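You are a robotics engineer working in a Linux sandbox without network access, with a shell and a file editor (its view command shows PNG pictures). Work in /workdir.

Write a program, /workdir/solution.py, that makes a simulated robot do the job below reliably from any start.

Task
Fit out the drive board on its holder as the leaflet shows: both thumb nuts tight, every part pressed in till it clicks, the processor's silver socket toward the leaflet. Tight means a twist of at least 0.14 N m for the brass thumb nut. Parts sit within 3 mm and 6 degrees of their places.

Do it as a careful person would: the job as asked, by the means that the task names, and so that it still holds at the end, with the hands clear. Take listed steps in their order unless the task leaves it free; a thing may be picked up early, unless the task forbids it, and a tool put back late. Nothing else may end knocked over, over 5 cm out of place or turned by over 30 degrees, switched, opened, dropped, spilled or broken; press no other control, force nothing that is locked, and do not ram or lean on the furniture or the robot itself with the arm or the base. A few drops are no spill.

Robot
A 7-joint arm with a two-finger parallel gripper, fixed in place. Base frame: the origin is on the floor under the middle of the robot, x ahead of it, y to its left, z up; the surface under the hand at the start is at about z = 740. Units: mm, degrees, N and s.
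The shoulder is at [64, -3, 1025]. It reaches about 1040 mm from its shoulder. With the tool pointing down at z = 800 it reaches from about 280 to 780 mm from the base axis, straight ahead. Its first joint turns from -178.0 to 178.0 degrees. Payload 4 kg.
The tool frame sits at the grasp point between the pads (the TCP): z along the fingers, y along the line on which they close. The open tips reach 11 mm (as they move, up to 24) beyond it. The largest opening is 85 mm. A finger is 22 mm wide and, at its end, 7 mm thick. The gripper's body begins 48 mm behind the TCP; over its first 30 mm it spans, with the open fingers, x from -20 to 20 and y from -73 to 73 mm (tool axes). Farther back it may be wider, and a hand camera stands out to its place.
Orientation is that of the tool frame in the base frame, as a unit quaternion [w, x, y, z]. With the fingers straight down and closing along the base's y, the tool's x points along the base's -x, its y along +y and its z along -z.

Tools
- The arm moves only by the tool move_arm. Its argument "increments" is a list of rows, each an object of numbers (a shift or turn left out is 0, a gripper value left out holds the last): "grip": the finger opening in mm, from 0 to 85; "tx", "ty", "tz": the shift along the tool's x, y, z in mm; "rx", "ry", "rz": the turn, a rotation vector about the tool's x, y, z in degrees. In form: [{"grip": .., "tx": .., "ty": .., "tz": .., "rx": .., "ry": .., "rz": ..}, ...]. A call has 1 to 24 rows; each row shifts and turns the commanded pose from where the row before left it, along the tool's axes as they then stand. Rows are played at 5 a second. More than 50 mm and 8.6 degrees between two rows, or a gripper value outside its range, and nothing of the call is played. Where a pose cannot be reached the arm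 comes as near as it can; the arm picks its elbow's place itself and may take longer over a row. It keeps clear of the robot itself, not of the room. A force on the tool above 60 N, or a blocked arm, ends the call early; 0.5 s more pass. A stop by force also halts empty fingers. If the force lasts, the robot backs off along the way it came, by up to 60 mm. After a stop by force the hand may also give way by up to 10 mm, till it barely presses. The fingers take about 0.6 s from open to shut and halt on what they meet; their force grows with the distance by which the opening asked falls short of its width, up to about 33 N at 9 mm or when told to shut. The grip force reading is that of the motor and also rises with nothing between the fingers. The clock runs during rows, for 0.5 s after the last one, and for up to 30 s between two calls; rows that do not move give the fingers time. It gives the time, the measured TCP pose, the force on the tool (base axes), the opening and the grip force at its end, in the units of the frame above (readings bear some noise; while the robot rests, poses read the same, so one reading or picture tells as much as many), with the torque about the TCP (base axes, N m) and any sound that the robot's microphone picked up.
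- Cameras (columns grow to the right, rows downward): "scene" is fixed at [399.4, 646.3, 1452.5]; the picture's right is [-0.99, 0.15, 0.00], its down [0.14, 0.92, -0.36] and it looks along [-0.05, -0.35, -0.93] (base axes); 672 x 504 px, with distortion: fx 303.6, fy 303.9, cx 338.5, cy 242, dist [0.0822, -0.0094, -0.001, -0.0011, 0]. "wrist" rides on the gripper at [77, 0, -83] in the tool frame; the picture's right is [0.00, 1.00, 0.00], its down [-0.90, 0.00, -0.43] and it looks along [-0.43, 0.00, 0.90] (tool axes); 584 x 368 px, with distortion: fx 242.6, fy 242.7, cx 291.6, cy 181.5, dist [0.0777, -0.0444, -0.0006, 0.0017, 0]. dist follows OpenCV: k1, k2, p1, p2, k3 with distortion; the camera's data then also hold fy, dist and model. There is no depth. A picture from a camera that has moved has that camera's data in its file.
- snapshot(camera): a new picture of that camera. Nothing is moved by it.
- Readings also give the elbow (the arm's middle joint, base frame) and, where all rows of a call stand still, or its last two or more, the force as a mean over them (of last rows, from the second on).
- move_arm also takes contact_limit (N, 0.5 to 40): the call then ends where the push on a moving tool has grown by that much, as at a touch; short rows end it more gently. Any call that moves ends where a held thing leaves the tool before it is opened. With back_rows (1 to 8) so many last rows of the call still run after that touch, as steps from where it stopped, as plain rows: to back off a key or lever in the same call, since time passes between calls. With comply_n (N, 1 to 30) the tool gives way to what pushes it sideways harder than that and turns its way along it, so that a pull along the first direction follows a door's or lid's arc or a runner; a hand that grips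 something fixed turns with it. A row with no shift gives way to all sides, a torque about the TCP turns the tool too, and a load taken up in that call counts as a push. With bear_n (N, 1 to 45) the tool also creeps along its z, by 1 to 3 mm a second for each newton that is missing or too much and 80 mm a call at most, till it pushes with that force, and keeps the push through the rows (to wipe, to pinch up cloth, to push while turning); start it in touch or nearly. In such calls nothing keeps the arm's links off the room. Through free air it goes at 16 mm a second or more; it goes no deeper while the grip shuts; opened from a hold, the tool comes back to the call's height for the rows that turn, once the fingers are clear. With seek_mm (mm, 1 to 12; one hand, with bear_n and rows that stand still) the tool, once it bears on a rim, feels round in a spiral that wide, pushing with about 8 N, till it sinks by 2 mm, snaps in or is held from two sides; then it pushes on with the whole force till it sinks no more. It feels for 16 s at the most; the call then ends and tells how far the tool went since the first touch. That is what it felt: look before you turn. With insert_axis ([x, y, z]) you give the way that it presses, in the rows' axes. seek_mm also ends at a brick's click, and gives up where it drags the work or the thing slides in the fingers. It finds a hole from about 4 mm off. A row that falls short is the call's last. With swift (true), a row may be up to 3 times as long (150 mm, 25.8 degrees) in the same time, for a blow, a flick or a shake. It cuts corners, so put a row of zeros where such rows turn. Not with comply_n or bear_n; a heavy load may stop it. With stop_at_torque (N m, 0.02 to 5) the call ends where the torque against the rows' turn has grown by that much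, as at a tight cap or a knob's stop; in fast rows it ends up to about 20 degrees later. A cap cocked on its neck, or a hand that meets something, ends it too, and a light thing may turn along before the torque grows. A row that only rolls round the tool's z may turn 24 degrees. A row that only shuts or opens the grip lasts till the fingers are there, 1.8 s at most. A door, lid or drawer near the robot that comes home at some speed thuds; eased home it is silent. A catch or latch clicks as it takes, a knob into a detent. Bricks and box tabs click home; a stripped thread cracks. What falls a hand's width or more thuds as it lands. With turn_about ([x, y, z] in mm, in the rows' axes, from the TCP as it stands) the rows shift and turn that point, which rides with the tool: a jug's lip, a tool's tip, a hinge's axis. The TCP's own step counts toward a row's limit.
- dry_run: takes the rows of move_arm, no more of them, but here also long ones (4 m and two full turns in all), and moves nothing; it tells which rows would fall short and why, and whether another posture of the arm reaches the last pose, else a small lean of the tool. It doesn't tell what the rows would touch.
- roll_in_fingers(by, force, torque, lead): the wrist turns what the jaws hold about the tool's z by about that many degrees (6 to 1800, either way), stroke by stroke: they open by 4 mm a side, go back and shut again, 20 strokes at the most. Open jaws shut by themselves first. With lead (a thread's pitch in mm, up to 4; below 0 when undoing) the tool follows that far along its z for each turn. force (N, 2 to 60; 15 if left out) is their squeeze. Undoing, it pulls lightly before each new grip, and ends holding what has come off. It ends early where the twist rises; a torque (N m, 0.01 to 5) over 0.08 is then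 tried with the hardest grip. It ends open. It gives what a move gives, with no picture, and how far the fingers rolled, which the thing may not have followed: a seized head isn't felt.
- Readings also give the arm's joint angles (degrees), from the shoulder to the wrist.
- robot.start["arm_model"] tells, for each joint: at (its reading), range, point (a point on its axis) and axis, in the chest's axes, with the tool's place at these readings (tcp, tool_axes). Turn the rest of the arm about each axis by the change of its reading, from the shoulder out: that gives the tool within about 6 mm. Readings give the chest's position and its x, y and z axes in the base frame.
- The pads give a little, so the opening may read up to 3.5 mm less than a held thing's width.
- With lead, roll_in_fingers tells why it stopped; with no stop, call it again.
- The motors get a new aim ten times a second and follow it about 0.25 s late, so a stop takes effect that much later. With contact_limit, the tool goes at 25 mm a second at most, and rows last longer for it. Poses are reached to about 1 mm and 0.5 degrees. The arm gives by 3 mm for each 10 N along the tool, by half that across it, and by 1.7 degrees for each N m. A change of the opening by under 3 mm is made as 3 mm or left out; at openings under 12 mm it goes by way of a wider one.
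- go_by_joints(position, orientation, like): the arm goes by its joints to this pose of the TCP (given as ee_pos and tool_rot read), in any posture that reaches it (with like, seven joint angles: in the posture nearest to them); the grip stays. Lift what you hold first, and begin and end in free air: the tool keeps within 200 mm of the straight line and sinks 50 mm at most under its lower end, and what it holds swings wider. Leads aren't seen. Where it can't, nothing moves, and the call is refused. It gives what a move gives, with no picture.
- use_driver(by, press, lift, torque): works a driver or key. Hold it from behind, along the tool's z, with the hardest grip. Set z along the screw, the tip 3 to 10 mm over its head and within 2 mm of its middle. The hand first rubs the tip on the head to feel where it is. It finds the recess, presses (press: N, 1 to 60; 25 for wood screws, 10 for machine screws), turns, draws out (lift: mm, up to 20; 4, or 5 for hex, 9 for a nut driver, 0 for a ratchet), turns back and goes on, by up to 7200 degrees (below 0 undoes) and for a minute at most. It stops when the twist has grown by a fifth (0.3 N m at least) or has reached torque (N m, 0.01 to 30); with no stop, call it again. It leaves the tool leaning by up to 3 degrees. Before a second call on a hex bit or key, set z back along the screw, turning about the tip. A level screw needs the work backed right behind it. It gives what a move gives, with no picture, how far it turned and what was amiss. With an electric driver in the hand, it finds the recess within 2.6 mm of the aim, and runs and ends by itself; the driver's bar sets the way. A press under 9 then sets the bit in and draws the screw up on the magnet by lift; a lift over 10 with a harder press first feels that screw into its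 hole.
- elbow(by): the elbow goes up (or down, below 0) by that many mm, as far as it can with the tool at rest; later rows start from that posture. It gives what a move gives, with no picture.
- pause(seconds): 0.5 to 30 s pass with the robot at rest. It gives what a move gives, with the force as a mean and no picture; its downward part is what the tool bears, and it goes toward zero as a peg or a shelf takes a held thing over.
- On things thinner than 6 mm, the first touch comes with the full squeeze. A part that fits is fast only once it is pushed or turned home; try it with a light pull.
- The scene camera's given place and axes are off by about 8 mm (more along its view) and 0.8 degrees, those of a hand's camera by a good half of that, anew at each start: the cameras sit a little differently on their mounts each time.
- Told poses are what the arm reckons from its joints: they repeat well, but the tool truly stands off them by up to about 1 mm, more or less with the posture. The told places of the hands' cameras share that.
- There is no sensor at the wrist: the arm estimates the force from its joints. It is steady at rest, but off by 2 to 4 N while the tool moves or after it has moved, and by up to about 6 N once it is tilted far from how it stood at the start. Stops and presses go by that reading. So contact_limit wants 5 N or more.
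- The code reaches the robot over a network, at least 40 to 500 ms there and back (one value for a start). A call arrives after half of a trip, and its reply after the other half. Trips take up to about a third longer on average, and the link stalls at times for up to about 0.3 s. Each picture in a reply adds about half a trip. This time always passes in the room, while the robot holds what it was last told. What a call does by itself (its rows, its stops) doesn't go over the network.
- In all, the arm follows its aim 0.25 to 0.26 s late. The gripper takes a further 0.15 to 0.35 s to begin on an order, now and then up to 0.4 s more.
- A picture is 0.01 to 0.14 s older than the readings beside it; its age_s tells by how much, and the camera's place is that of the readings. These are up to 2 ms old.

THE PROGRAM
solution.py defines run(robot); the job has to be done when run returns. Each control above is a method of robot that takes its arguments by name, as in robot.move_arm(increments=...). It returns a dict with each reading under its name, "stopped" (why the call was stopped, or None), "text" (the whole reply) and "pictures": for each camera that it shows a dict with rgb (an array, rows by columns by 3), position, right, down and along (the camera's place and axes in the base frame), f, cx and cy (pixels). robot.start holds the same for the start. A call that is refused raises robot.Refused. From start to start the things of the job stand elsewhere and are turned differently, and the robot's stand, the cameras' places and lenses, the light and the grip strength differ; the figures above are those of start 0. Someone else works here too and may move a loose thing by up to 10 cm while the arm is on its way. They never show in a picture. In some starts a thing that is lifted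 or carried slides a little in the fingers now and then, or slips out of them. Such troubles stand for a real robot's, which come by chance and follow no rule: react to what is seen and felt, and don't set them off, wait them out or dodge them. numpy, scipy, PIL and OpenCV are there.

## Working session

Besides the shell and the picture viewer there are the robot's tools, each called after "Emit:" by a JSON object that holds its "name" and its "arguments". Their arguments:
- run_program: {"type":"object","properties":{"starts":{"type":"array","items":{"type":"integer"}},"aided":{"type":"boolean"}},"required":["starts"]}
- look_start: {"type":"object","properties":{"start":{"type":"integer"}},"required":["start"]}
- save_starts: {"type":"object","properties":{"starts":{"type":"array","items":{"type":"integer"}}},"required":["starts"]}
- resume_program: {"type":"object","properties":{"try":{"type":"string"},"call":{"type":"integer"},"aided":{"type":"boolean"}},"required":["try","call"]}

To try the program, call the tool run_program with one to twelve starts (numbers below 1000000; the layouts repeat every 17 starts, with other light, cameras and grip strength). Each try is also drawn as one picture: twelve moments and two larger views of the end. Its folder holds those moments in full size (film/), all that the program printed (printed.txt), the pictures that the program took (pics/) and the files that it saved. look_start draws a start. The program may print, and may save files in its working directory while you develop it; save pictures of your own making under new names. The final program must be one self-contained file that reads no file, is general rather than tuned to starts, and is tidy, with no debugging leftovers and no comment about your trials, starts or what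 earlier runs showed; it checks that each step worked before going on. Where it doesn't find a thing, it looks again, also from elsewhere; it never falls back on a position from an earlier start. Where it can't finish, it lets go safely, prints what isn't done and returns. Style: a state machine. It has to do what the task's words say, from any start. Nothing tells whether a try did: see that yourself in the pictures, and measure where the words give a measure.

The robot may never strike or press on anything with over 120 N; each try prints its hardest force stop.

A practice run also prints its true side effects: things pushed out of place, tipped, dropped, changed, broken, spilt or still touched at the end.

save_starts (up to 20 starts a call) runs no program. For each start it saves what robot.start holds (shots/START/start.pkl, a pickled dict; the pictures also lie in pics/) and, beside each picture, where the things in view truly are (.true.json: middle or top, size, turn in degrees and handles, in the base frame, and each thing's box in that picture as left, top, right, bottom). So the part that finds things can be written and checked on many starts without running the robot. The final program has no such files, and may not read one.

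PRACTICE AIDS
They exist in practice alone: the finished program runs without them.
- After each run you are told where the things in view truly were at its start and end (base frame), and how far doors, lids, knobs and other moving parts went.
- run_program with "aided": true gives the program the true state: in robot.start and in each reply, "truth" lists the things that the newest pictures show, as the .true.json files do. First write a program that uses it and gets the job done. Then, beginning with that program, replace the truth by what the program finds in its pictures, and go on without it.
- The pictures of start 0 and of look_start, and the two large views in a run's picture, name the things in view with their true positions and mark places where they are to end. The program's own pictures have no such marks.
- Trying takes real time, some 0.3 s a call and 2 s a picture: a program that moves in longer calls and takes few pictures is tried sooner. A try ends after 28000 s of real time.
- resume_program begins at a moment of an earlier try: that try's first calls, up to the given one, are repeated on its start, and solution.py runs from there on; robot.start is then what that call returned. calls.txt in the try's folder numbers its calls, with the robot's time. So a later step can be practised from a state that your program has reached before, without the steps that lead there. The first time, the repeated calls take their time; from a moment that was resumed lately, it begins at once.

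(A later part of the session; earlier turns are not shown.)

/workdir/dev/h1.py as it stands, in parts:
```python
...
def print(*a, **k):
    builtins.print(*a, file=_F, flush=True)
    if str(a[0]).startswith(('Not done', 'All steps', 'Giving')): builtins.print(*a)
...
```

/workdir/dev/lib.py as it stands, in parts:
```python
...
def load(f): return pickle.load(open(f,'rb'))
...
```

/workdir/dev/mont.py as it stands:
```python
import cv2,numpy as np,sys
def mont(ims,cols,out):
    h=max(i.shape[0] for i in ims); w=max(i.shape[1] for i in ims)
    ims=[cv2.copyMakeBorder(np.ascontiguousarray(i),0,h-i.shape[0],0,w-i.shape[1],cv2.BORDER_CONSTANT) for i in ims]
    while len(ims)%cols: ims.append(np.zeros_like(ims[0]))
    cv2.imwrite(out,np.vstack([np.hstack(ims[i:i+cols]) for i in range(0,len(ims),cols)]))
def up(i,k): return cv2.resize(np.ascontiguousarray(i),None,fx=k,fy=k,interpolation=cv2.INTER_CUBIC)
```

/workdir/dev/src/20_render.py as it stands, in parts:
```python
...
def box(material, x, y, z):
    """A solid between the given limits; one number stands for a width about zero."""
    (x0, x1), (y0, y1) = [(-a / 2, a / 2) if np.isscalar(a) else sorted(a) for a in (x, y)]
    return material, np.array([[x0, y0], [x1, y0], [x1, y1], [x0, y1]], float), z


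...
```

```bash
cd /workdir/runs; cat > /workdir/dev/lg.sh <<'E'
#!/bin/bash
# compact log: lg.sh run from-pattern to-pattern
sed -E 's/np\.float64\(([^)]*)\)/\1/g; s/array\(//g; s/ +/ /g; s/\[ /[/g; s/ \]/]/g; s/0\. /0 /g; s/0\.\]/0]/g' /workdir/runs/$1*/dbg.txt | sed -n "/${2:-.}/,/${3:-XXXX}/p" | cut -c1-${W:-150}
E
chmod +x /workdir/dev/lg.sh; /workdir/dev/lg.sh 037_start7 "Fitted: second thumb" | grep -v -e refit -e gripped -e "align share"
```

```text
Fitted: second thumb nut
 v34 want processor at [476.52 -54.81]: ('processor', 0.26, 'up', [0., 0., 1.])) 3 8.0s
[608] plan processor: FIT c0 w17.8 lean -0>0 from [476.58 -55.05] to [571.48 159.67]
 insert 5 0 at [-1.4 -0 7.] F [2.5 1.3 5.8] w 18.0
 insert 5 0 at [-1.4 -0 7.] F [2.4 1.3 5.8] w 18.0
 insert 5 2 at [-1. 0.1 6.7] F [3.6 1.1 3.6] w 18.0
 insert 7 2.5 at [-0.4 0.3 6.5] F [3. 1.4 5.6] w 18.0
 insert 9 3.5 at [-0.5 0.3 6.5] F [5.7 2.4 5.4] w 18.0
 insert 10 3.5 at [-0.3 0.2 6.4] F [3.9 2.1 5.5] w 18.0
 insert 5 0 at [-1.1 0.2 6.3] F [2.8 1.3 3.7] w 18.0
 insert 5 0 at [-1.1 0.2 6.3] F [2.8 1.2 3.7] w 18.0
 insert 5 2 at [-1.9 0.2 6.] F [0.7 3. 4.6] w 18.0
 insert 7 2.5 at [-1.6 0.2 5.6] F [2.6 0.7 6.] w 18.0
 insert 9 3.5 at [-1.5 0.3 4.6] F [1.6 3.2 4.9] w 18.0
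 insert 10 3.5 at [-1.6 0.1 4.1] F [3.6 2. 5.7] w 18.0
 push 12 0 at [0.2 0.1 4.1] F [4.8 1.9 6.8] w 18.0
 push 15 1.5 at [0.1 0.1 3.8] F [5.7 2.8 7.9] w 18.0
 push 18 1.5 at [0.2 0.1 3.2] F [4.9 4.2 9.7] w 18.0
 heard snap 699.8
 push 20 1.5 at [0.1 0.1 0.4] F [7.6 4.3 8.4] w 18.0
Fitted: processor
 v38 want red driver at [526.68 -50.94]: ('red driver', 0.27, 'up', [-0.97, 0 , -0.22])) 5 5.4s
[713] plan red driver: put c10 w20.3 lean -0>-0 from [521.23 -49.75] to [520.4 -55.39]
 v42 want red driver at [518.72 -61.91]: ('red driver', 0.31, 'up', [-0.97, 0 , -0.22])) 2 4.8s
[741] plan red driver: put c16 w20.3 lean 44>-59 from [519.18 -56.46] to [520 -60]
 v46 want red driver at [523.72 -53.72]: ('red driver', 0.35, 'up', [0., 0., 1.])) 1 3.8s
[769] plan red driver: FIT c1 w10 lean -0>0 from [523.76 -53.86] to [607.56 137.89]
 insert 5 0 at [-0.9 -0 5.] F [3.8 1.8 4.2] w 9.9
 insert 5 0 at [-0.9 -0 4.9] F [3.6 1.8 5.7] w 9.9
 insert 5 2 at [-0.5 -0.8 2.] F [2.8 1.6 1.4] w 9.9
 push 12 0 at [-0.6 -0.8 0.5] F [3.1 1. 7.3] w 9.9
 push 15 1.5 at [-0.6 -0.8 0.4] F [5.7 1.7 10.3] w 9.9
 push 18 1.5 at [-0.6 -0.8 0.3] F [3.2 2.1 12.5] w 9.9
 push 20 1.5 at [-0.6 -0.8 0.3] F [5.5 2.4 14.5] w 9.9
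 push 12 0 at [-2. -0.5 1.] F [2.2 0.2 3.3] w 0.0
 push 18 1 at [-2. -0.4 0.7] F [3.1 1.1 13.] w 0.0
 heard snap 832.2
 push 25 1 at [-1.7 -0 -0.5] F [4.3 1.2 17.7] w 0.0
 push 32 0 at [-1.5 -0 -0.6] F [4.3 2.1 24.6] w 0.0
Fitted: red driver
 v50 want purple driver at [410.12 90.17]: ('purple driver', 0.34, 'up', [-0.97, 0 , -0.22])) 4 5.8s
[849] plan purple driver: put c12 w20.3 lean 0>0 from [408.01 85.43] to [460.08 75.37]
 v54 want purple driver at [459.37 82.01]: ('purple driver', 0.31, 'up', [-0.97, 0 , -0.22])) 4 4.6s
[883] plan purple driver: put c17 w20.3 lean 44>-59 from [459.57 77.] to [460 20]
 v58 want purple driver at [459.16 21.05]: ('purple driver', 0.31, 'up', [0., 0., 1.])) 3 5.1s
[914] plan purple driver: FIT c2 w10 lean -0>0 from [459.53 21.07] to [607.75 97.89]
 insert 5 0 at [-0.4 -0.2 4.1] F [1.4 -0.1 4.3] w 9.9
 insert 5 0 at [-0.5 -0.1 0.6] F [2. 0 0.6] w 9.9
 push 12 0 at [-0.2 -0.1 0.2] F [0.8 -0.1 9.1] w 9.9
 push 15 1.5 at [-0.3 -0.4 0.2] F [4.2 1.5 11.] w 9.9
 push 18 1.5 at [-0.3 -0.4 0.2] F [5.4 0.2 12.] w 9.9
 push 20 1.5 at [-0.3 -0.5 0.1] F [4.7 1.5 12.6] w 9.9
 push 12 0 at [-1.5 -1.3 0.7] F [2.4 0.3 3.1] w 0.0
 push 18 1 at [-1.5 -1.4 0.4] F [1.5 0.8 16.2] w 0.0
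 heard snap 981.1
 push 25 1 at [-1.1 -1.4 -0.8] F [4.4 1.9 19.] w 0.0
 push 32 0 at [-1.1 -1.3 -0.9] F [4.3 2.9 25.6] w 0.0
Fitted: purple driver
 v62 want white driver at [418.49 141.5]: ('knob', 0.02, 'up', [0., 0., 1.])) 2 3.4s
 v63 want white driver at [562.37 -191.12]: ('buzzer', 0.04, 'up', [0., 0., 1.])) 2 1.4s
 v64 want white driver at [359.94 -96.45]: ('white driver', 0.35, 'up', [-0.97, 0 , -0.22])) 3 1.8s
[1016] plan white driver: put c13 w20.3 lean 0>0 from [361.84 -92.81] to [461.45 -55.61]
 v68 want white driver at [460.87 -58.75]: ('white driver', 0.35, 'up', [-0.97, 0 , -0.22])) 3 4.6s
[1049] plan white driver: put c16 w20.3 lean 44>-59 from [462.05 -55.11] to [520 -60]
 v72 want white driver at [522.27 -55.47]: ('white driver', 0.51, 'up', [0., 0., 1.])) 2 3.2s
[1077] plan white driver: FIT c1 w10 lean -0>0 from [521.86 -55.21] to [607.58 57.69]
 insert 5 0 at [-0.6 -0.6 1.7] F [3.8 1. 1.6] w 9.9
 push 12 0 at [-0.6 -0.5 0.4] F [3.9 2.3 11.4] w 9.9
 push 15 1.5 at [-0.6 -0.5 0.3] F [3.3 1.4 15.7] w 9.9
 heard snap 1108.5
 push 18 1.5 at [-0.3 -0.5 -0.8] F [5. 0.7 15.3] w 9.9
 push 20 0 at [-0.4 -0.6 -0.8] F [4.7 1.3 17.9] w 9.9
Fitted: white driver
 v76 want buzzer at [562.64 -191.23]: ('buzzer', 0.03, 'up', [0., 0., 1.])) 1 0.3s
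[1116] plan buzzer: FIT c4 w17 lean -0>-0 from [562.61 -191.16] to [569.55 123.56]
 insert 5 0 at [-0.4 -0.7 6.] F [-0.3 0.5 9.7] w 16.8
 insert 5 0 at [-0.4 -0.7 6.] F [-0.2 0.5 9.9] w 16.8
 insert 5 2 at [-0 -0.8 6.] F [-1.4 0.5 8.3] w 16.8
 insert 7 2.5 at [-0.7 -0.4 6.] F [-0.8 1.1 12.] w 16.8
 insert 9 3.5 at [-1.5 -0.3 5.8] F [-1.3 1.3 13.7] w 16.8
 insert 10 3.5 at [-0.5 -0.7 5.8] F [0.1 0.5 13.6] w 16.8
 insert 5 0 at [0.3 -0.1 5.8] F [-0.8 2.2 9.1] w 16.8
 insert 5 0 at [0.3 -0.1 5.8] F [-0.8 2.2 9.1] w 16.8
 insert 5 2 at [0.6 -0.4 5.7] F [-0.6 2.8 9.6] w 16.8
 insert 7 2.5 at [0.4 -0.5 5.6] F [-2.1 1.3 11.] w 16.8
 insert 9 3.5 at [-0 -0.4 5.7] F [0.8 -0.7 12.] w 16.8
 insert 10 3.5 at [-0.1 -0.3 5.4] F [0.7 0.8 12.1] w 16.8
 insert 5 0 at [-0.3 -0.5 5.3] F [-0.7 -0.9 10.1] w 16.8
 insert 5 0 at [-0.3 -0.5 5.3] F [-0.5 -0.7 10] w 16.8
 insert 5 2 at [0.9 -0.2 5.3] F [0.8 -0.9 8.9] w 16.8
 insert 7 2.5 at [1.4 -0.6 5.3] F [-0.6 -1.1 10.7] w 16.8
 insert 9 3.5 at [0.4 -0.2 5.2] F [0.6 2. 12.] w 16.8
 insert 10 3.5 at [0.4 -0.4 5.2] F [0.4 -1.3 14.5] w 16.8
 insert 5 0 at [0.7 0 5.4] F [-0.3 2.1 9.1] w 16.8
 insert 5 0 at [0.7 0 5.4] F [-1. 1.7 10.9] w 16.8
 insert 5 2 at [1.4 -0 5.3] F [0.8 2. 8.1] w 16.8
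 insert 7 2.5 at [1. -0.1 5.3] F [-1.2 3.2 11.5] w 16.8
 insert 9 3.5 at [0.4 -0.3 5.2] F [-1.2 0.7 12.9] w 16.8
 insert 10 3.5 at [0.1 -0.7 5.2] F [-1.9 0.3 13.2] w 16.8
 insert 5 0 at [0.5 -0.1 5.1] F [-0.3 1.9 8.2] w 16.8
 insert 5 0 at [0.7 -0.1 5.1] F [-1.2 1.7 10.1] w 16.8
 insert 5 2 at [1.8 -0.9 5.] F [-0.6 1.4 8.8] w 16.8
 insert 7 2.5 at [1.7 -0.8 5.] F [-1.4 0 10.9] w 16.8
 insert 9 3.5 at [0.6 -0.4 5.2] F [-3. 2.8 13.2] w 16.8
 insert 10 3.5 at [-0.3 -0.8 5.1] F [0.1 1.7 12.3] w 16.8
Interrupted: the buzzer does not find its seat
[1270 v80] recover buzzer
 v80 want buzzer at [560.95 -192.74]: ('buzzer', 0.03, 'up', [0., 0., 1.])) 1 0.4s
[1292] plan buzzer: FIT c2 w17 lean 7>7 from [561.14 -192.51] to [569.51 123.54]
 insert 5 0 at [0.9 -0.5 5.7] F [-1.6 3.4 8.1] w 16.8
 insert 5 0 at [0.9 -0.5 5.7] F [-1.6 3.4 8.] w 16.8
 insert 5 2 at [2.3 -1.6 5.7] F [1.4 -0.3 8.] w 16.8
 insert 7 2.5 at [1.6 -1.2 5.5] F [0.1 0.6 8.4] w 16.8
 insert 9 3.5 at [0.9 -1.4 5.7] F [-1.4 1. 9.7] w 16.8
 insert 10 3.5 at [0.4 -1.1 5.6] F [-0.5 1.4 11.7] w 16.8
 insert 5 0 at [1. -0.5 5.4] F [-0.6 2.5 9.6] w 16.8
 insert 5 0 at [1. -0.5 5.4] F [-0.7 2.4 9.7] w 16.8
 insert 5 2 at [2.6 -0.9 5.4] F [0.8 2.3 9.8] w 16.8
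 insert 7 2.5 at [1.3 -1.2 5.4] F [-1.5 0.4 10.2] w 16.8
 insert 9 3.5 at [0.7 -0.9 5.4] F [-2.2 0.9 11.6] w 16.8
 insert 10 3.5 at [-0 -1.3 4.9] F [-1.2 2.5 11.4] w 16.8
 insert 5 0 at [0.8 -1.6 5.2] F [1. 0.1 7.7] w 16.8
 insert 5 0 at [0.7 -1.6 5.2] F [1. 0.5 9.3] w 16.8
 insert 5 2 at [1.4 -1.8 5.1] F [0.5 0.9 7.6] w 16.8
 insert 7 2.5 at [1.3 -1.9 5.1] F [-1.4 1.5 9.5] w 16.8
 insert 9 3.5 at [0.3 -1.4 5.] F [-0.2 1.7 10.8] w 16.8
 insert 10 3.5 at [-0.4 -1.3 5.3] F [-1.7 0.3 11.7] w 16.8
 insert 5 0 at [0.9 -1.6 5.1] F [-0.3 -0.2 8.7] w 16.8
 insert 5 0 at [1.2 -1.6 5.1] F [-2. -0.3 10.9] w 16.8
 insert 5 2 at [1.4 -1.6 5.] F [2.1 1.5 8.8] w 16.8
 insert 7 2.5 at [-0 -1.2 4.9] F [-0.9 0.9 7.4] w 16.8
 insert 9 3.5 at [-0.3 -1.9 5.1] F [-3.1 0 10.4] w 16.8
 insert 10 3.5 at [-0.7 -1.9 5.] F [-1.3 0.9 12.2] w 16.8
 insert 5 0 at [0.6 -1.8 4.7] F [-0.4 1.9 6.6] w 16.8
 insert 5 0 at [0.7 -1.8 4.7] F [-1.6 1.5 10.2] w 16.8
 insert 5 2 at [1.3 -1.6 4.6] F [0 1.7 7.9] w 16.8
 insert 7 2.5 at [0.6 -1.3 4.4] F [-0.2 -0.2 7.7] w 16.8
 insert 9 3.5 at [-0.8 -1.5 4.5] F [-1.3 0.4 10.6] w 16.8
 insert 10 3.5 at [-0.4 -1.4 4.4] F [-1.6 2.4 11.7] w 16.8
Interrupted: the buzzer does not find its seat
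[1444 v84] recover buzzer
 v87 want buzzer at [579.07 -357.]: ('knob', 1.48, 'up', [0., 0., 1.])) 1 0.2s
 v88 want buzzer at [604.19 -173.48]: ('fuse', 0.13, 'up', [-1., 0., 0])) 1 0.5s
 v89 want buzzer at [577.43 -224.49]: ('terminal block', 1.67, 'up', [0., -1., 0])) 2 0.7s
 v90 want buzzer at [517.49 -246.61]: ('knob', 1.76, 'up', [0., 0., 1.])) 1 0.3s
 v91 want buzzer at [523. -250.99]: ('knob', 1.72, 'up', [0., 0., 1.])) 1 0.3s
 v92 want buzzer at [606.4 -255.81]: ('terminal block', 1.77, 'up', [0., -1., 0])) 2 0.6s
 v93 want buzzer at [595.01 -273.3]: ('terminal block', 1.78, 'up', [0., -1., 0])) 2 0.7s
 v94 want buzzer at [522.18 -244.77]: ('knob', 1.79, 'up', [0., 0., 1.])) 1 0.3s
 v95 want buzzer at [616.83 -239.8]: ('terminal block', 1.72, 'up', [0., -1., 0])) 2 0.7s
 v96 want buzzer at [616.82 -263.44]: ('terminal block', 1.64, 'up', [0., -1., 0])) 2 0.5s
 v97 want buzzer at [536.32 -276.9]: ('relay', 1.79, 'up', [-1., 0., 0])) 3 0.6s
 v98 want buzzer at [527.57 -288.21]: ('relay', 1.86, 'up', [-1., 0., 0])) 3 0.5s
 v99 want buzzer at [501.61 -300.22]: ('relay', 1.62, 'up', [-1., 0., 0])) 3 0.8s
 v100 want buzzer at [640.01 -356.01]: ('relay', 1.14, 'up', [-1., 0., 0])) 1 0.5s
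 v102 want buzzer at [701.92 -42.1]: ('terminal block', 0.07, 'up', [0., -1., 0])) 2 1.3s
Interrupted: the arm fell short of a pose
[1591 v106] recover buzzer
 v109 want buzzer at [577.52 -224.09]: ('terminal block', 1.65, 'up', [0., -1., 0])) 2 0.6s
 v110 want buzzer at [516.91 -243.72]: ('buzzer', 1.86, 'up', [0., 0., 1.])) 1 0.5s
 v111 want buzzer at [522. -246.63]: ('knob', 1.82, 'up', [0., 0., 1.])) 1 0.3s
 v112 want buzzer at [579.73 -357.37]: ('knob', 1.45, 'up', [0., 0., 1.])) 1 0.3s
 v113 want buzzer at [595.61 -273.9]: ('terminal block', 1.74, 'up', [0., -1., 0])) 2 0.5s
 v114 want buzzer at [617. -242.59]: ('terminal block', 1.77, 'up', [0., -1., 0])) 2 0.6s
 v115 want buzzer at [605.75 -257.06]: ('terminal block', 1.74, 'up', [0., -1., 0])) 2 0.5s
 v116 want buzzer at [523.34 -273.95]: ('relay', 1.79, 'up', [-1., 0., 0])) 3 0.5s
 v117 want buzzer at [519.23 -297.17]: ('relay', 1.78, 'up', [-1., 0., 0])) 3 0.6s
 v118 want buzzer at [527.55 -288.59]: ('relay', 1.86, 'up', [-1., 0., 0])) 3 0.5s
 v119 want buzzer at [501.52 -300.79]: ('relay', 1.62, 'up', [-1., 0., 0])) 3 0.9s
 v120 want buzzer at [640 -355.]: ('relay', 1.07, 'up', [-1., 0., 0])) 1 0.5s
 v121 want buzzer at [615.62 -272.28]: ('terminal block', 1.74, 'up', [0., -1., 0])) 2 0.5s
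Interrupted: the arm fell short of a pose
Fitted: buzzer
 v122 want relay at [678.33 83.1]: ('relay', 0.18, 'up', [-1., 0., 0])) 0 2.5s
[1720] plan relay: put c6 w18.8 lean -0>-0 from [674.77 77.47] to [701.05 95.78]
 v126 want relay at [700.43 98.95]: ('relay', 0.12, 'up', [-1., 0., 0])) 0 2.6s
[1752] plan relay: put c5 w18.8 lean 44>-46 from [701.97 92.47] to [700 100]
 v130 want relay at [701.02 95.32]: ('relay', 0.12, 'up', [0., 0., 1.])) 0 2.5s
[1782] plan relay: FIT c-2 w18.8 lean -0>-0 from [700.95 95.8] to [568.23 51.54]
 insert 5 0 at [-0.1 0.3 5.8] F [0.5 2.1 4.9] w 19.1
 insert 5 0 at [-0.1 0.3 5.8] F [0.6 2.1 5.] w 19.1
 insert 5 2 at [-0 0.3 5.7] F [0.7 5.2 7.3] w 19.1
 insert 7 2.5 at [0.3 0.2 5.] F [1.9 4.7 5.1] w 19.1
 insert 9 3.5 at [-0.1 0 3.7] F [5. 5.5 6.3] w 19.1
 insert 10 3.5 at [0.2 -0 3.2] F [1.1 4. 7.9] w 19.1
 push 12 0 at [0.1 0 3.2] F [1.7 3.3 8.9] w 18.8
 heard snap 1831.7
 push 15 1.5 at [0.1 0 0.2] F [6. 5.3 5.] w 18.8
 push 18 0 at [0.1 0.2 0.2] F [5.6 5.2 11.8] w 18.8
Fitted: relay
 v134 want fuse at [604.56 -173.04]: ('fuse', 0.14, 'up', [-1., 0., 0])) 0 0.6s
[1842] plan fuse: FIT c8 w18.8 lean 37>-53 from [601.11 -175.43] to [568.3 21.81]
 table -0.07
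 insert 5 0 at [-2.2 -1. 5.3] F [1.5 -0.7 2.] w 18.8
 insert 5 0 at [-2.2 -1. 5.3] F [1.1 -1. 3.9] w 18.8
 insert 5 2 at [-1. -0.9 4.7] F [4.7 -1. 4.5] w 18.8
 insert 7 2.5 at [-0.6 -1.4 4.3] F [5.6 -0.1 5.] w 18.8
 insert 9 3.5 at [-0 -3.2 2.4] F [7.1 -0.7 2.6] w 18.8
 push 12 0 at [0.1 -3.2 2.3] F [7.9 -0.4 7.1] w 18.8
 push 15 1.5 at [-0.2 -3.2 1.6] F [8.4 -0.6 10.1] w 18.8
 push 18 1.5 at [-0.3 -3.9 1.4] F [8.7 -0.9 12.9] w 18.8
 push 20 1.5 at [-0.4 -4.2 1.2] F [7.7 0.3 14.6] w 18.8
 push 12 0 at [-2.5 -2.4 3.7] F [2.1 -0.2 5.3] w 0.0
 push 18 1 at [-2.5 -1.3 2.3] F [3.3 0.5 10.6] w 0.0
 heard snap 1924.3
 push 25 1 at [-4. -0.6 -0.7] F [5.2 -1.4 12.4] w 0.0
 push 32 0 at [-4. -0.3 -1.] F [4.9 -1.1 22.] w 0.0
Fitted: fuse
 v138 want terminal block at [701.79 -42.48]: ('terminal block', 0.07, 'up', [0., -1., 0])) 1 1.8s
[1934] plan first terminal block: put c7 w20.7 lean -0>-0 from [698.62 -40.62] to [700.58 -56.96]
 v142 want terminal block at [695.62 -65.2]: ('terminal block', 0.1, 'up', [-1., 0., 0])) 1 1.8s
[1962] plan first terminal block: put c4 w12.0 lean 44>-46 from [696.48 -60.9] to [700.02 -60]
 v146 want terminal block at [696.1 -64.3]: ('terminal block', 0.12, 'up', [0., 0., 1.])) 0 1.7s
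[1991] plan first terminal block: FIT c-1 w11.9 lean -0>-0 from [696.1 -63.87] to [525.25 126.16]
 insert 5 0 at [0.3 -0.6 3.7] F [3.1 3.1 2.] w 11.9
 push 12 0 at [0.2 -0.5 1.7] F [2.2 2.7 10.8] w 11.9
 heard snap 2028.5
 push 15 1.5 at [0.4 -0.4 0.6] F [4.2 1.9 12.2] w 11.9
 push 18 0 at [0.3 -0.4 0.6] F [5.2 1.9 15.8] w 11.9
Fitted: first terminal block
 v150 want terminal block at [367.39 -26.93]: ('terminal block', 0.09, 'up', [0., -1., 0])) 1 1.6s
[2042] plan second terminal block: put c12 w20.7 lean 44>-46 from [364.69 -24.81] to [459.99 -40.02]
 v154 want terminal block at [455.46 -40.35]: ('terminal block', 0.34, 'up', [0., 0., 1.])) 1 7.1s
[2069] plan second terminal block: FIT c1 w11.9 lean -0>-0 from [455.55 -40.54] to [525.5 90.11]
 insert 5 0 at [0.3 -1. 4.3] F [3.8 2.3 1.1] w 11.9
 push 12 0 at [0.3 -1. 1.7] F [5.1 3.7 7.8] w 11.9
 push 15 1.5 at [0.3 -0.9 1.6] F [4.8 2. 12.4] w 11.9
 heard snap 2110.5
 push 18 1.5 at [0.7 -0.9 0.8] F [6.8 3.8 14.6] w 11.9
 push 20 0 at [0.7 -0.9 0.7] F [7.4 2.8 16.3] w 11.9
Fitted: second terminal block
 v158 want knob at [418.76 141.51]: ('knob', 0.02, 'up', [0., 0., 1.])) 0 1.3s
[2122] plan knob: FIT c-1 w18.7 lean -0>0 from [418.8 141.74] to [527.29 51.98]
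 insert 5 0 at [-0.4 -1. 7.7] F [4.4 1.3 3.8] w 18.8
 insert 5 0 at [-0.2 -0.9 7.4] F [4.1 0.5 6.5] w 18.8
 insert 5 2 at [-0.1 -1.1 5.1] F [5.2 1.1 0.2] w 18.8
 push 12 0 at [-0 -0.9 3.7] F [6.3 2.1 6.2] w 18.8
 push 15 1.5 at [-0.1 -0.9 0.3] F [7.9 -0.8 4.7] w 18.8
 heard snap 2161.1
 push 18 1.5 at [0 -0.9 -0.7] F [10.4 2.6 10.8] w 18.8
 push 20 0 at [-0 -0.9 -0.7] F [10.7 1.4 14.4] w 18.8
Fitted: knob
[2164 v162] finish 
Interrupted: the arm fell short of a pose
All steps are done.
end t 2169.2 cpu 148
```

```bash
cd /workdir/dev; ./lg.sh 037_start4 "plan board" | head -60; echo; ./lg.sh 037_start2 "Fitted: second thumb" | grep -v -e "align share" -e "insert 5 0" -e "^ push" -e "insert 5 2" -e "insert 7" -e "insert 9" | grep -v "refit.*flaw 0\.[0-6]" | awk '!/insert 10/ || (++n%3==0)' | cut -c1-130
```

```text
[110] plan board: FIT c11 w30 lean -5>-5 from [702.1 346.96] to [720.25 145.17]
 v22 refit ([0.04, -0.18, 0.63, -0 , 0.11, 0.01]), 'err [0.17 -0.2 -0.41] yaw 19.0 tilt 0') flaw 0
 gripped 30.0 [-0.28 0 0.26 -0 0.12 -0]
Interrupted: the board has slid in the fingers
[127 v25] recover board
[140] plan board: FIT c10 w30 lean -6>-5 from [714.53 349.97] to [720.25 145.17]
 v27 refit ([-0.47, 0.28, 0.94, 0.05, -0.45, 0.18]), 'err [11.96 3.68 -0.6] yaw 19.0 tilt 0') flaw 0
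 gripped 30.0 [0.38 -0 -0.03 -0 -0.1 -0]
 v29 align share 0.70 [0.11 0.28 0.07 0.41 -0.82 -0.04] 30.0 err [0.58 12.88 -0.65] yaw 90.0 tilt 1
 insert 5 0 at [-0.4 -0.8 11.3] F [1.5 -0.4 1.9] w 30.0
 insert 5 0 at [-0.1 -0.7 10.5] F [-0.8 -0.3 3.6] w 30.0
 insert 5 2 at [-0.6 -1.7 8.7] F [-0.7 -1.3 3.2] w 30.0
 lay_board 6 0 at [0 -0.8 1.5] F [-1.1 0 7.6] w 30.0
Interrupted: the board is not down on its posts
[178 v31] recover board
Interrupted: a pose is out of reach
[267 v56] recover board
Interrupted: a pose is out of reach
Fitted: board
 v59 want thumb nut at [597.72 137.17]: ('thumb nut', 0.14, 'up', [0., 0., 1.])) 2 2.4s
Traceback (most recent call last):
 File "solution.py", line 1970, in run
 try: _run(robot)
 ~~~~^^^^^^^
 File "solution.py", line 1890, in run
 Job(robot).run()
 ~~~~~~~~~~~~~~^^
 File "solution.py", line 1979, in _run_on
 state = state()
 File "solution.py", line 1906, in new
 r = old(self, *a, **k)
 File "solution.py", line 1647, in plan
 self.move = self.choose_move()
 ~~~~~~~~~~~~~~~~^^
 File "solution.py", line 1658, in choose_move
 move = Planner(self.room, kind, self.seat, self.holder).next_move(self.part)
 ^^^^^^^^^
 File "solution.py", line 1486, in seat
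 return self.board @ self.step.seat
 ~~~~~~~~~~~^~~~~~~~~~~~~~~~
ValueError: matmul: Input operand 0 does not have enough dimensions (has 0, gufunc core with signature (n?,k),(k,m?)->(n?,m?) requires 1)


Fitted: second thumb nut
 v34 want processor at [543.71 43.01]: ('processor', 0.45, 'up', [0., 0., 1.])) 3 8.4s
[642] plan processor: FIT c3 w17.8 lean -0>-0 from [543.28 43.14] to [621.44 260.49]
 gripped 18.0 [0 -0.09 0.25 0.12 -0 -0]
 heard snap 735.6
Fitted: processor
 v38 want red driver at [715.34 170.99]: ('red driver', 0.39, 'up', [-0.97, 0 , -0.22])) 5 7.6s
[760] plan red driver: put c9 w20.3 lean 0>0 from [714.99 165.54] to [679.67 35.38]
 gripped 20.5 [0.5 0 -0.46 0 -0.01 0]
 v42 want red driver at [678.83 40.75]: ('red driver', 0.37, 'up', [-0.97, 0 , -0.22])) 5 4.6s
[790] plan red driver: put c14 w20.3 lean 44>-59 from [678.63 35.58] to [680 -20]
 gripped 20.5 [0.15 0 -0.04 0 0.05 0]
 v46 want red driver at [681.2 -15.71]: ('red driver', 0.41, 'up', [0., 0., 1.])) 1 1.2s
[821] plan red driver: FIT c1 w10 lean -0>0 from [681.11 -15.76] to [657.37 238.64]
 gripped 10.1 [0 0.8 -0.07 -0.22 0 0]
 heard snap 861.4
Fitted: red driver
 v50 want purple driver at [748.91 11.07]: ('purple driver', 0.46, 'up', [-0.97, 0 , -0.22])) 4 1.8s
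[872] plan purple driver: put c8 w20.3 lean 0>0 from [751.38 15.45] to [743.13 23.4]
 gripped 20.5 [-0.44 0 -0.1 0 -0.08 0]
 v54 want purple driver at [739.69 20.03]: ('purple driver', 0.46, 'up', [-0.97, 0 , -0.22])) 4 1.8s
[897] plan purple driver: put c13 w20.3 lean 44>-59 from [742.98 23.66] to [740 20]
 gripped 20.5 [-0.64 0 -0.72 0 0.12 0]
 v58 want purple driver at [740.54 21.1]: ('purple driver', 0.49, 'up', [0., 0., 1.])) 3 1.5s
[929] plan purple driver: FIT c1 w10 lean -0>0 from [740.06 21.17] to [657.36 198.41]
 gripped 10.1 [0 -0.08 -0.18 0 0 0]
 heard snap 973.8
Fitted: purple driver
 v62 want white driver at [390.37 206.02]: ('buzzer', 0.06, 'up', [0., 0., 1.])) 2 1.4s
 v63 want white driver at [797.55 352.87]: ('knob', 0.09, 'up', [0., 0., 1.])) 2 1.5s
 v64 want white driver at [506.57 281.73]: ('white driver', 0.48, 'up', [-0.97, 0 , -0.22])) 3 4.7s
[1001] plan white driver: put c8 w20.3 lean 0>0 from [508.91 285.26] to [501.2 304.47]
 gripped 20.5 [0.04 0 -0.21 0 -0.05 0]
 v68 want white driver at [499.75 300.52]: ('white driver', 0.49, 'up', [-0.97, 0 , -0.22])) 3 4.3s
[1025] plan white driver: put c15 w20.3 lean 44>-59 from [500.71 304.57] to [540 340]
 gripped 20.5 [0.32 0 -0.35 0 -0.17 0]
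 v72 want white driver at [539.52 340.49]: ('white driver', 0.8, 'up', [0., 0., 1.])) 2 3.4s
 v75 want white driver at [540.21 339.99]: ('white driver', 0.84, 'up', [0., 0., 1.])) 2 4.2s
 v76 want white driver at [762.19 206.14]: ('terminal block', 0.11, 'up', [0., -1., 0])) 3 4.3s
 v77 want white driver at [589.76 -35.06]: ('terminal block', 0.12, 'up', [0., -1., 0])) 3 1.5s
 v78 want white driver at [848.18 360.18]: ('white driver', 1.85, 'up', [-0.97, 0 , -0.22])) 3 2.1s
 v79 want white driver at [416.94 15.88]: ('relay', 0.27, 'up', [-1., 0., 0])) 1 1.7s
 v80 want white driver at [220.68 162.35]: ('white driver', 1.79, 'up', [-0.97, 0 , -0.22])) 2 1.1s
 v81 want white driver at [607.07 -90.67]: ('fuse', 0.25, 'up', [-1., 0., 0])) 1 1.8s
 v82 want white driver at [629.35 -256.82]: ('white driver', 1.09, 'up', [-0.97, 0 , -0.22])) 2 1.1s
 v83 want white driver at [220.05 68.]: ('white driver', 1.85, 'up', [-0.97, 0 , -0.22])) 2 0.8s
 v84 want white driver at [666. -137.99]: ('white driver', 1.69, 'up', [-0.97, 0 , -0.22])) 4 1.8s
 v85 want white driver at [848.07 34.46]: ('terminal block', 1.68, 'up', [0., -1., 0])) 3 1.5s
 v86 want white driver at [852.47 189.11]: ('terminal block', 1.74, 'up', [0., -1., 0])) 3 1.2s
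 v87 want white driver at [856.26 212.38]: ('terminal block', 1.79, 'up', [0., -1., 0])) 3 1.8s
 v88 want white driver at [852.07 107.66]: ('terminal block', 1.61, 'up', [0., -1., 0])) 3 1.8s
 v89 want white driver at [568.51 -148.65]: ('knob', 1.72, 'up', [0., 0., 1.])) 4 1.5s
 v90 want white driver at [538.51 -155.37]: ('white driver', 1.67, 'up', [0., 0., 1.])) 1 1.6s
 v103 want white driver at [390.74 206.18]: ('buzzer', 0.05, 'up', [0., 0., 1.])) 2 1.4s
 v104 want white driver at [797.66 352.95]: ('knob', 0.08, 'up', [0., 0., 1.])) 2 1.5s
 v105 want white driver at [539.03 340.18]: ('white driver', 0.89, 'up', [0., 0., 1.])) 2 3.2s
 v106 want white driver at [762.57 206.21]: ('terminal block', 0.12, 'up', [0., -1., 0])) 3 3.9s
 v107 want white driver at [417.22 15.49]: ('relay', 0.23, 'up', [-1., 0., 0])) 1 1.8s
 v108 want white driver at [590.04 -35.19]: ('terminal block', 0.18, 'up', [0., -1., 0])) 3 1.5s
 v109 want white driver at [848.26 359.88]: ('terminal block', 1.82, 'up', [0., -1., 0])) 3 1.9s
 v110 want white driver at [607.08 -90.7]: ('fuse', 0.26, 'up', [-1., 0., 0])) 1 1.9s
 v111 want white driver at [626.03 -258.34]: ('white driver', 1.04, 'up', [-0.97, 0 , -0.22])) 2 1.0s
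 v113 want white driver at [849.49 31.8]: ('terminal block', 1.62, 'up', [0., -1., 0])) 3 1.4s
 v114 want white driver at [847.77 49.26]: ('terminal block', 1.73, 'up', [0., -1., 0])) 4 1.8s
 v115 want white driver at [852.81 189.67]: ('terminal block', 1.77, 'up', [0., -1., 0])) 3 1.6s
 v116 want white driver at [856.33 212.26]: ('terminal block', 1.79, 'up', [0., -1., 0])) 3 1.8s
 v117 want white driver at [852.1 107.26]: ('terminal block', 1.61, 'up', [0., -1., 0])) 3 1.8s
 v118 want white driver at [576.18 -148.01]: ('relay', 1.57, 'up', [-1., 0., 0])) 4 1.2s
 v128 want white driver at [390.59 205.8]: ('buzzer', 0.05, 'up', [0., 0., 1.])) 2 1.3s
 v129 want white driver at [797.88 352.69]: ('knob', 0.09, 'up', [0., 0., 1.])) 2 1.4s
 v130 want white driver at [538.91 340.64]: ('white driver', 0.81, 'up', [0., 0., 1.])) 2 3.0s
 v131 want white driver at [762.56 205.81]: ('terminal block', 0.12, 'up', [0., -1., 0])) 3 3.7s
 v132 want white driver at [590.03 -34.92]: ('terminal block', 0.13, 'up', [0., -1., 0])) 3 1.4s
 v133 want white driver at [417.3 15.62]: ('relay', 0.23, 'up', [-1., 0., 0])) 1 1.8s
 v134 want white driver at [849.01 360.51]: ('terminal block', 1.82, 'up', [0., -1., 0])) 3 1.7s
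 v135 want white driver at [606.9 -90.94]: ('fuse', 0.25, 'up', [-1., 0., 0])) 1 1.8s
 v136 want white driver at [629.6 -256.85]: ('white driver', 1.08, 'up', [-0.97, 0 , -0.22])) 2 1.1s
 v137 want white driver at [847.79 39.73]: ('terminal block', 1.7, 'up', [0., -1., 0])) 3 1.4s
 v138 want white driver at [853.07 105.04]: ('terminal block', 1.62, 'up', [0., -1., 0])) 3 1.6s
 v139 want white driver at [664.88 -139.42]: ('white driver', 1.73, 'up', [-0.97, 0 , -0.22])) 4 1.9s
 v140 want white driver at [563.41 -140.54]: ('white driver', 1.77, 'up', [-0.97, 0 , -0.22])) 4 1.5s
 v141 want white driver at [565.67 -140.58]: ('relay', 1.6, 'up', [-1., 0., 0])) 4 1.8s
 v142 want white driver at [566.98 -169.89]: ('relay', 1.83, 'up', [-1., 0., 0])) 2 1.5s
 v143 want white driver at [220.11 -17.83]: ('white driver', 1.67, 'up', [-0.97, 0 , -0.22])) 2 0.7s
Giving up: the white driver is not to be seen
Fitted: white driver
 v156 want buzzer at [390.47 206.02]: ('buzzer', 0.04, 'up', [0., 0., 1.])) 1 0.3s
[1503] plan buzzer: FIT c-0 w17 lean -0>0 from [390.44 206.32] to [619.2 224.37]
 gripped 16.9 [0.02 0 0.22 0 0.23 -0]
 insert 10 3.5 at [-4.5 4.8 6.] F [-3.7 -0.7 11.1] w 16.9
 insert 10 3.5 at [-3.6 5. 6.1] F [-3.8 -0.7 11.3] w 16.9
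Interrupted: the buzzer does not find its seat
[1644 v160] recover buzzer
 v160 want buzzer at [389.84 211.78]: ('buzzer', 0.05, 'up', [0., 0., 1.])) 1 0.4s
[1655] plan buzzer: FIT c-0 w17 lean -0>0 from [389.96 211.78] to [619.19 224.35]
 gripped 16.9 [0 0 0.7 0 0 0]
 insert 10 3.5 at [-2.9 5.2 5.9] F [-4.3 -1. 11.6] w 16.9
 insert 10 3.5 at [-1.9 5.4 5.3] F [-3.4 -0.1 9.8] w 16.9
Interrupted: the buzzer does not find its seat
[1800 v164] recover buzzer
Interrupted: the arm fell short of a pose
[1811 v164] recover buzzer
Interrupted: the arm fell short of a pose
Fitted: buzzer
Interrupted: the arm fell short of a pose
[1816 v164] recover relay
Interrupted: the arm fell short of a pose
[1820 v164] recover relay
Interrupted: the arm fell short of a pose
[1824 v164] recover relay
Interrupted: the arm fell short of a pose
Fitted: relay
 v164 want fuse at [606.69 -91.47]: ('fuse', 0.23, 'up', [-1., 0., 0])) 0 0.7s
[1836] plan fuse: put c18 w18.8 lean -40>-40 from [608.89 -87.92] to [580.31 42.63]
 table 0.13
 gripped 19.1 [-0.49 0 1.05 0 0.07 0]
 v168 want fuse at [578.5 42.78]: ('fuse', 0.19, 'up', [-1., 0., 0])) 0 1.5s
[1868] plan fuse: FIT c-1 w18.8 lean 42>-48 from [579.2 46.86] to [618.3 122.29]
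 table 0.46
 gripped 18.7 [-0.32 0 0.05 0 0.04 0]
 heard snap 1912.1
Fitted: fuse
 v172 want terminal block at [762.41 205.63]: ('terminal block', 0.1, 'up', [0., -1., 0])) 1 6.0s
[1932] plan first terminal block: put c15 w20.7 lean -20>-20 from [760.39 203.17] to [720.15 36.9]
 gripped 20.9 [0 -0.15 -0.04 -0.05 0 0]
 v176 want terminal block at [719.54 43.81]: ('terminal block', 0.12, 'up', [0., -1., 0])) 1 4.9s
[1964] plan first terminal block: put c6 w20.7 lean 44>-46 from [719.51 40.63] to [720 40.02]
 gripped 20.9 [0 -0.58 -0.19 0.02 0 0]
 v180 want terminal block at [719.52 44.43]: ('terminal block', 0.32, 'up', [0., 0., 1.])) 1 4.3s
[1991] plan first terminal block: FIT c-1 w11.9 lean -0>0 from [719.7 44.35] to [575.52 226.41]
 gripped 11.9 [-0.61 -0 -0.13 -0 0 -0]
 insert 10 3.5 at [-0.8 7. 8.9] F [-2.2 -0.6 9.2] w 11.9
 heard snap 2181.1
Fitted: first terminal block
Interrupted: the arm fell short of a pose
[2191 v184] recover second terminal block
Interrupted: the arm fell short of a pose
[2194 v184] recover second terminal block
 v184 want terminal block at [590.09 -35.34]: ('terminal block', 0.19, 'up', [0., -1., 0])) 1 1.8s
Interrupted: the arm fell short of a pose
[2202 v185] recover second terminal block
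Interrupted: the arm fell short of a pose
Fitted: second terminal block
 v185 want knob at [797.65 352.64]: ('knob', 0.09, 'up', [0., 0., 1.])) 0 0.4s
[2224] plan knob: put c8 w18.5 lean -20>-20 from [796.6 353.71] to [660 360]
 gripped 18.7 [0 0.39 0.33 0.15 0 0]
 v189 want knob at [664.76 366.08]: ('knob', 0.06, 'up', [0., 0., 1.])) 0 1.1s
[2256] plan knob: FIT c-1 w18.7 lean -0>0 from [664.58 366.05] to [577.64 152.16]
 gripped 18.7 [0.13 0 0.02 0 0 0]
 insert 10 3.5 at [-0.4 6.9 9.5] F [-2.9 -0.3 11.4] w 18.7
 insert 10 3.5 at [-0.9 5.4 9.4] F [-2.6 -0.2 9.9] w 18.7
 heard snap 2404.8
Fitted: knob
[2408 v193] finish 
Interrupted: the arm fell short of a pose
All steps are done.
end t 2414.0 cpu 242
```

```bash
cd /workdir/dev; cat > y3.py <<'E'
from lib import *
def crop(r,i,box=None,k=1):
    im=cv2.imread(f'../runs/{r}/v%03d.png'%i)
    if box: im=im[box[1]:box[3],box[0]:box[2]]
    im=cv2.resize(im,None,fx=k,fy=k,interpolation=cv2.INTER_CUBIC if k>1 else cv2.INTER_AREA); cv2.putText(im,str(i),(3,14),0,0.5,(0,0,255),1); return im
r='037_start7'
cv2.imwrite('a.png',np.vstack([np.hstack([crop(r,i,k=0.75) for i in row]) for row in ((76,77,78),(80,81,82),(83,84,85))]))
L=load('../runs/037_start7/log.pkl')
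for i in (76,77,78,80,81,82,83,84,85,86,159,160,161): print(i,L[i]['name'],round(L[i]['t']),[(t['name'][:12],t['centre'],t['size'],t['yaw'],t['tilt']) for t in L[i]['truth'] if ('gripper' in t['name'] or 'buzzer' in t['name']) and i<100 or 'knob' in t['name'] and i>100])
L=load('../runs/037_start2/log.pkl')
for i in range(185,len(L)): print(i,L[i]['name'],[(t['centre'],t['yaw'],t['tilt']) for t in L[i]['truth'] if 'knob' in t['name']])
E
OMP_NUM_THREADS=1 python3 y3.py | cut -c1-260; ./lg.sh 037_start2 "plan processor" "Fitted: purple" | grep -e push -e insert | head -32
```

```text
76 examine 1116 [('round buzzer', [562.0, -190.0, 749.0], [17.0, 17.0, 18.0], -167.0, 0), ('small grippe', [517.0, -271.0, 759.0], [22.0, 57.0, 119.0], -83.0, 85), ('wooden gripp', [516.0, -274.0, 786.0], [60.0, 40.0, 93.0], -93.0, 0)]
77 pick 1125 [('round buzzer', [562.0, -190.0, 749.0], [17.0, 17.0, 18.0], -167.0, 0), ('wooden gripp', [516.0, -274.0, 786.0], [60.0, 40.0, 93.0], -93.0, 0), ('small grippe', [517.0, -271.0, 759.0], [22.0, 57.0, 119.0], -83.0, 85)]
78 grasped 1134 [('round buzzer', [563.0, -190.0, 749.0], [17.0, 17.0, 18.0], -167.0, 0), ('small grippe', [517.0, -271.0, 759.0], [22.0, 57.0, 119.0], -83.0, 85), ('wooden gripp', [516.0, -274.0, 786.0], [60.0, 40.0, 93.0], -93.0, 0)]
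80 examine 1292 [('round buzzer', [561.0, -191.0, 749.0], [17.0, 17.0, 18.0], -166.0, 0), ('small grippe', [517.0, -271.0, 759.0], [22.0, 57.0, 119.0], -83.0, 85), ('wooden gripp', [516.0, -274.0, 786.0], [60.0, 40.0, 93.0], -93.0, 0)]
81 pick 1301 [('round buzzer', [561.0, -191.0, 749.0], [17.0, 17.0, 18.0], -166.0, 0), ('small grippe', [517.0, -271.0, 759.0], [22.0, 57.0, 119.0], -83.0, 85), ('wooden gripp', [516.0, -274.0, 786.0], [60.0, 40.0, 93.0], -93.0, 0)]
82 grasped 1308 [('round buzzer', [560.0, -191.0, 749.0], [17.0, 17.0, 18.0], -165.0, 0), ('small grippe', [517.0, -271.0, 759.0], [22.0, 57.0, 119.0], -83.0, 85), ('wooden gripp', [516.0, -274.0, 786.0], [60.0, 40.0, 93.0], -93.0, 0)]
83 align 1318 [('round buzzer', [575.0, 158.0, 813.0], [17.0, 17.0, 18.0], 14.0, 1)]
84 examine 1465 [('round buzzer', [575.0, -219.0, 748.0], [17.0, 17.0, 18.0], -15.0, 90), ('small grippe', [517.0, -271.0, 759.0], [22.0, 57.0, 119.0], -83.0, 85), ('wooden gripp', [516.0, -274.0, 786.0], [60.0, 40.0, 93.0], -93.0, 0)]
85 leads 1468 [('round buzzer', [575.0, -219.0, 748.0], [17.0, 17.0, 18.0], -15.0, 90), ('wooden gripp', [516.0, -274.0, 786.0], [60.0, 40.0, 93.0], -93.0, 0), ('small grippe', [517.0, -271.0, 759.0], [22.0, 57.0, 119.0], -83.0, 85)]
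86 leads 1474 [('round buzzer', [575.0, -219.0, 748.0], [17.0, 17.0, 18.0], -15.0, 90), ('wooden gripp', [516.0, -274.0, 786.0], [60.0, 40.0, 93.0], -93.0, 0), ('small grippe', [517.0, -271.0, 759.0], [22.0, 57.0, 119.0], -83.0, 85)]
159 pick 2126 [('grey speed k', [418.0, 142.0, 748.0], [19.0, 19.0, 16.0], 65.0, 0)]
160 grasped 2135 [('grey speed k', [418.0, 142.0, 748.0], [19.0, 19.0, 16.0], 65.0, 0)]
161 align 2139 [('grey speed k', [496.0, 28.0, 814.0], [19.0, 19.0, 16.0], 109.0, 1)]
185 examine [([796.0, 354.0, 748.0], -119.0, 0)]
186 plan [([796.0, 354.0, 748.0], -119.0, 0)]
187 pick [([796.0, 354.0, 748.0], -119.0, 0)]
188 grasped [([797.0, 354.0, 748.0], -119.0, 0)]
189 examine [([664.0, 367.0, 748.0], -109.0, 0)]
190 pick [([664.0, 367.0, 748.0], -109.0, 0)]
191 grasped [([665.0, 367.0, 748.0], -109.0, 0)]
192 align [([550.0, 133.0, 820.0], -109.0, 1)]
 insert 5 0 at [-1.1 -0.2 6.5] F [0.3 1. 3.] w 18.0
 insert 5 0 at [-1.1 -0.2 6.5] F [0.4 1. 2.9] w 18.0
 insert 5 2 at [-1. -0.2 6.3] F [-1. 0.7 3.7] w 18.0
 insert 7 2.5 at [-0.9 -0.2 6.2] F [1.5 1. 3.1] w 18.0
 insert 9 3.5 at [-0.8 -0.3 6.2] F [4. 3.6 6.3] w 18.0
 insert 10 3.5 at [-0.8 -0.3 6.1] F [3.5 3.9 6.9] w 18.0
 insert 5 0 at [-1.7 -0.3 5.9] F [1.1 2.2 2.5] w 18.0
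 insert 5 0 at [-1.7 -0.3 5.9] F [0.2 2.3 3.5] w 18.0
 insert 5 2 at [-2. -0.2 5.6] F [0.8 1.3 3.5] w 18.0
 insert 7 2.5 at [-1.8 -0.2 5.2] F [1.5 1.6 4.3] w 18.0
 insert 9 3.5 at [-1.9 -0.2 4.8] F [2.7 3. 5.9] w 18.0
 insert 10 3.5 at [-1.8 -0.1 3.9] F [2.4 2.9 5.4] w 18.0
 push 12 0 at [-0.1 -0.1 3.9] F [4.5 3.3 7.2] w 18.0
 push 15 1.5 at [-0.3 -0.2 3.4] F [7.8 4.3 8.] w 18.0
 push 18 1.5 at [-0.2 -0.2 3.] F [5.3 4.4 10.6] w 18.0
 push 20 1.5 at [-0.5 -0.3 0.3] F [8.1 5.6 9.3] w 18.0
 insert 5 0 at [-0.1 0.1 5.2] F [1.3 0.4 3.4] w 10.1
 insert 5 0 at [-0.1 0.1 5.2] F [1.1 1. 4.3] w 10.1
 insert 5 2 at [-0 -0.1 1.8] F [3.1 1.5 -1.] w 10.1
 push 12 0 at [0 -0.1 0.8] F [3.2 1.6 6.9] w 10.1
 push 15 1.5 at [0 -0.2 0.7] F [2.4 1.9 10] w 10.1
 push 18 1.5 at [0 -0.2 0.7] F [4.6 2.7 13.1] w 10.1
 push 20 1.5 at [0.6 0.4 -0.3] F [5.7 2.3 14.3] w 10.1
 insert 5 0 at [-0.5 -0.2 5.4] F [-0.1 1.3 4.1] w 10.1
 insert 5 0 at [-0.6 -0.2 5.3] F [0.2 0.3 5.5] w 10.1
 insert 5 2 at [-0.2 -0.3 1.6] F [3.5 2. -1.3] w 10.1
 push 12 0 at [0.1 -0.3 0.9] F [2.9 1.5 8.8] w 10.1
 push 15 1.5 at [0.1 -0.2 0.8] F [5.4 2.2 11.7] w 10.1
 push 18 1.5 at [0.1 -0.2 0.7] F [5.3 1.8 13.4] w 10.1
 push 20 1.5 at [0.2 -0 -0] F [5.6 2.6 14.3] w 10.1
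```

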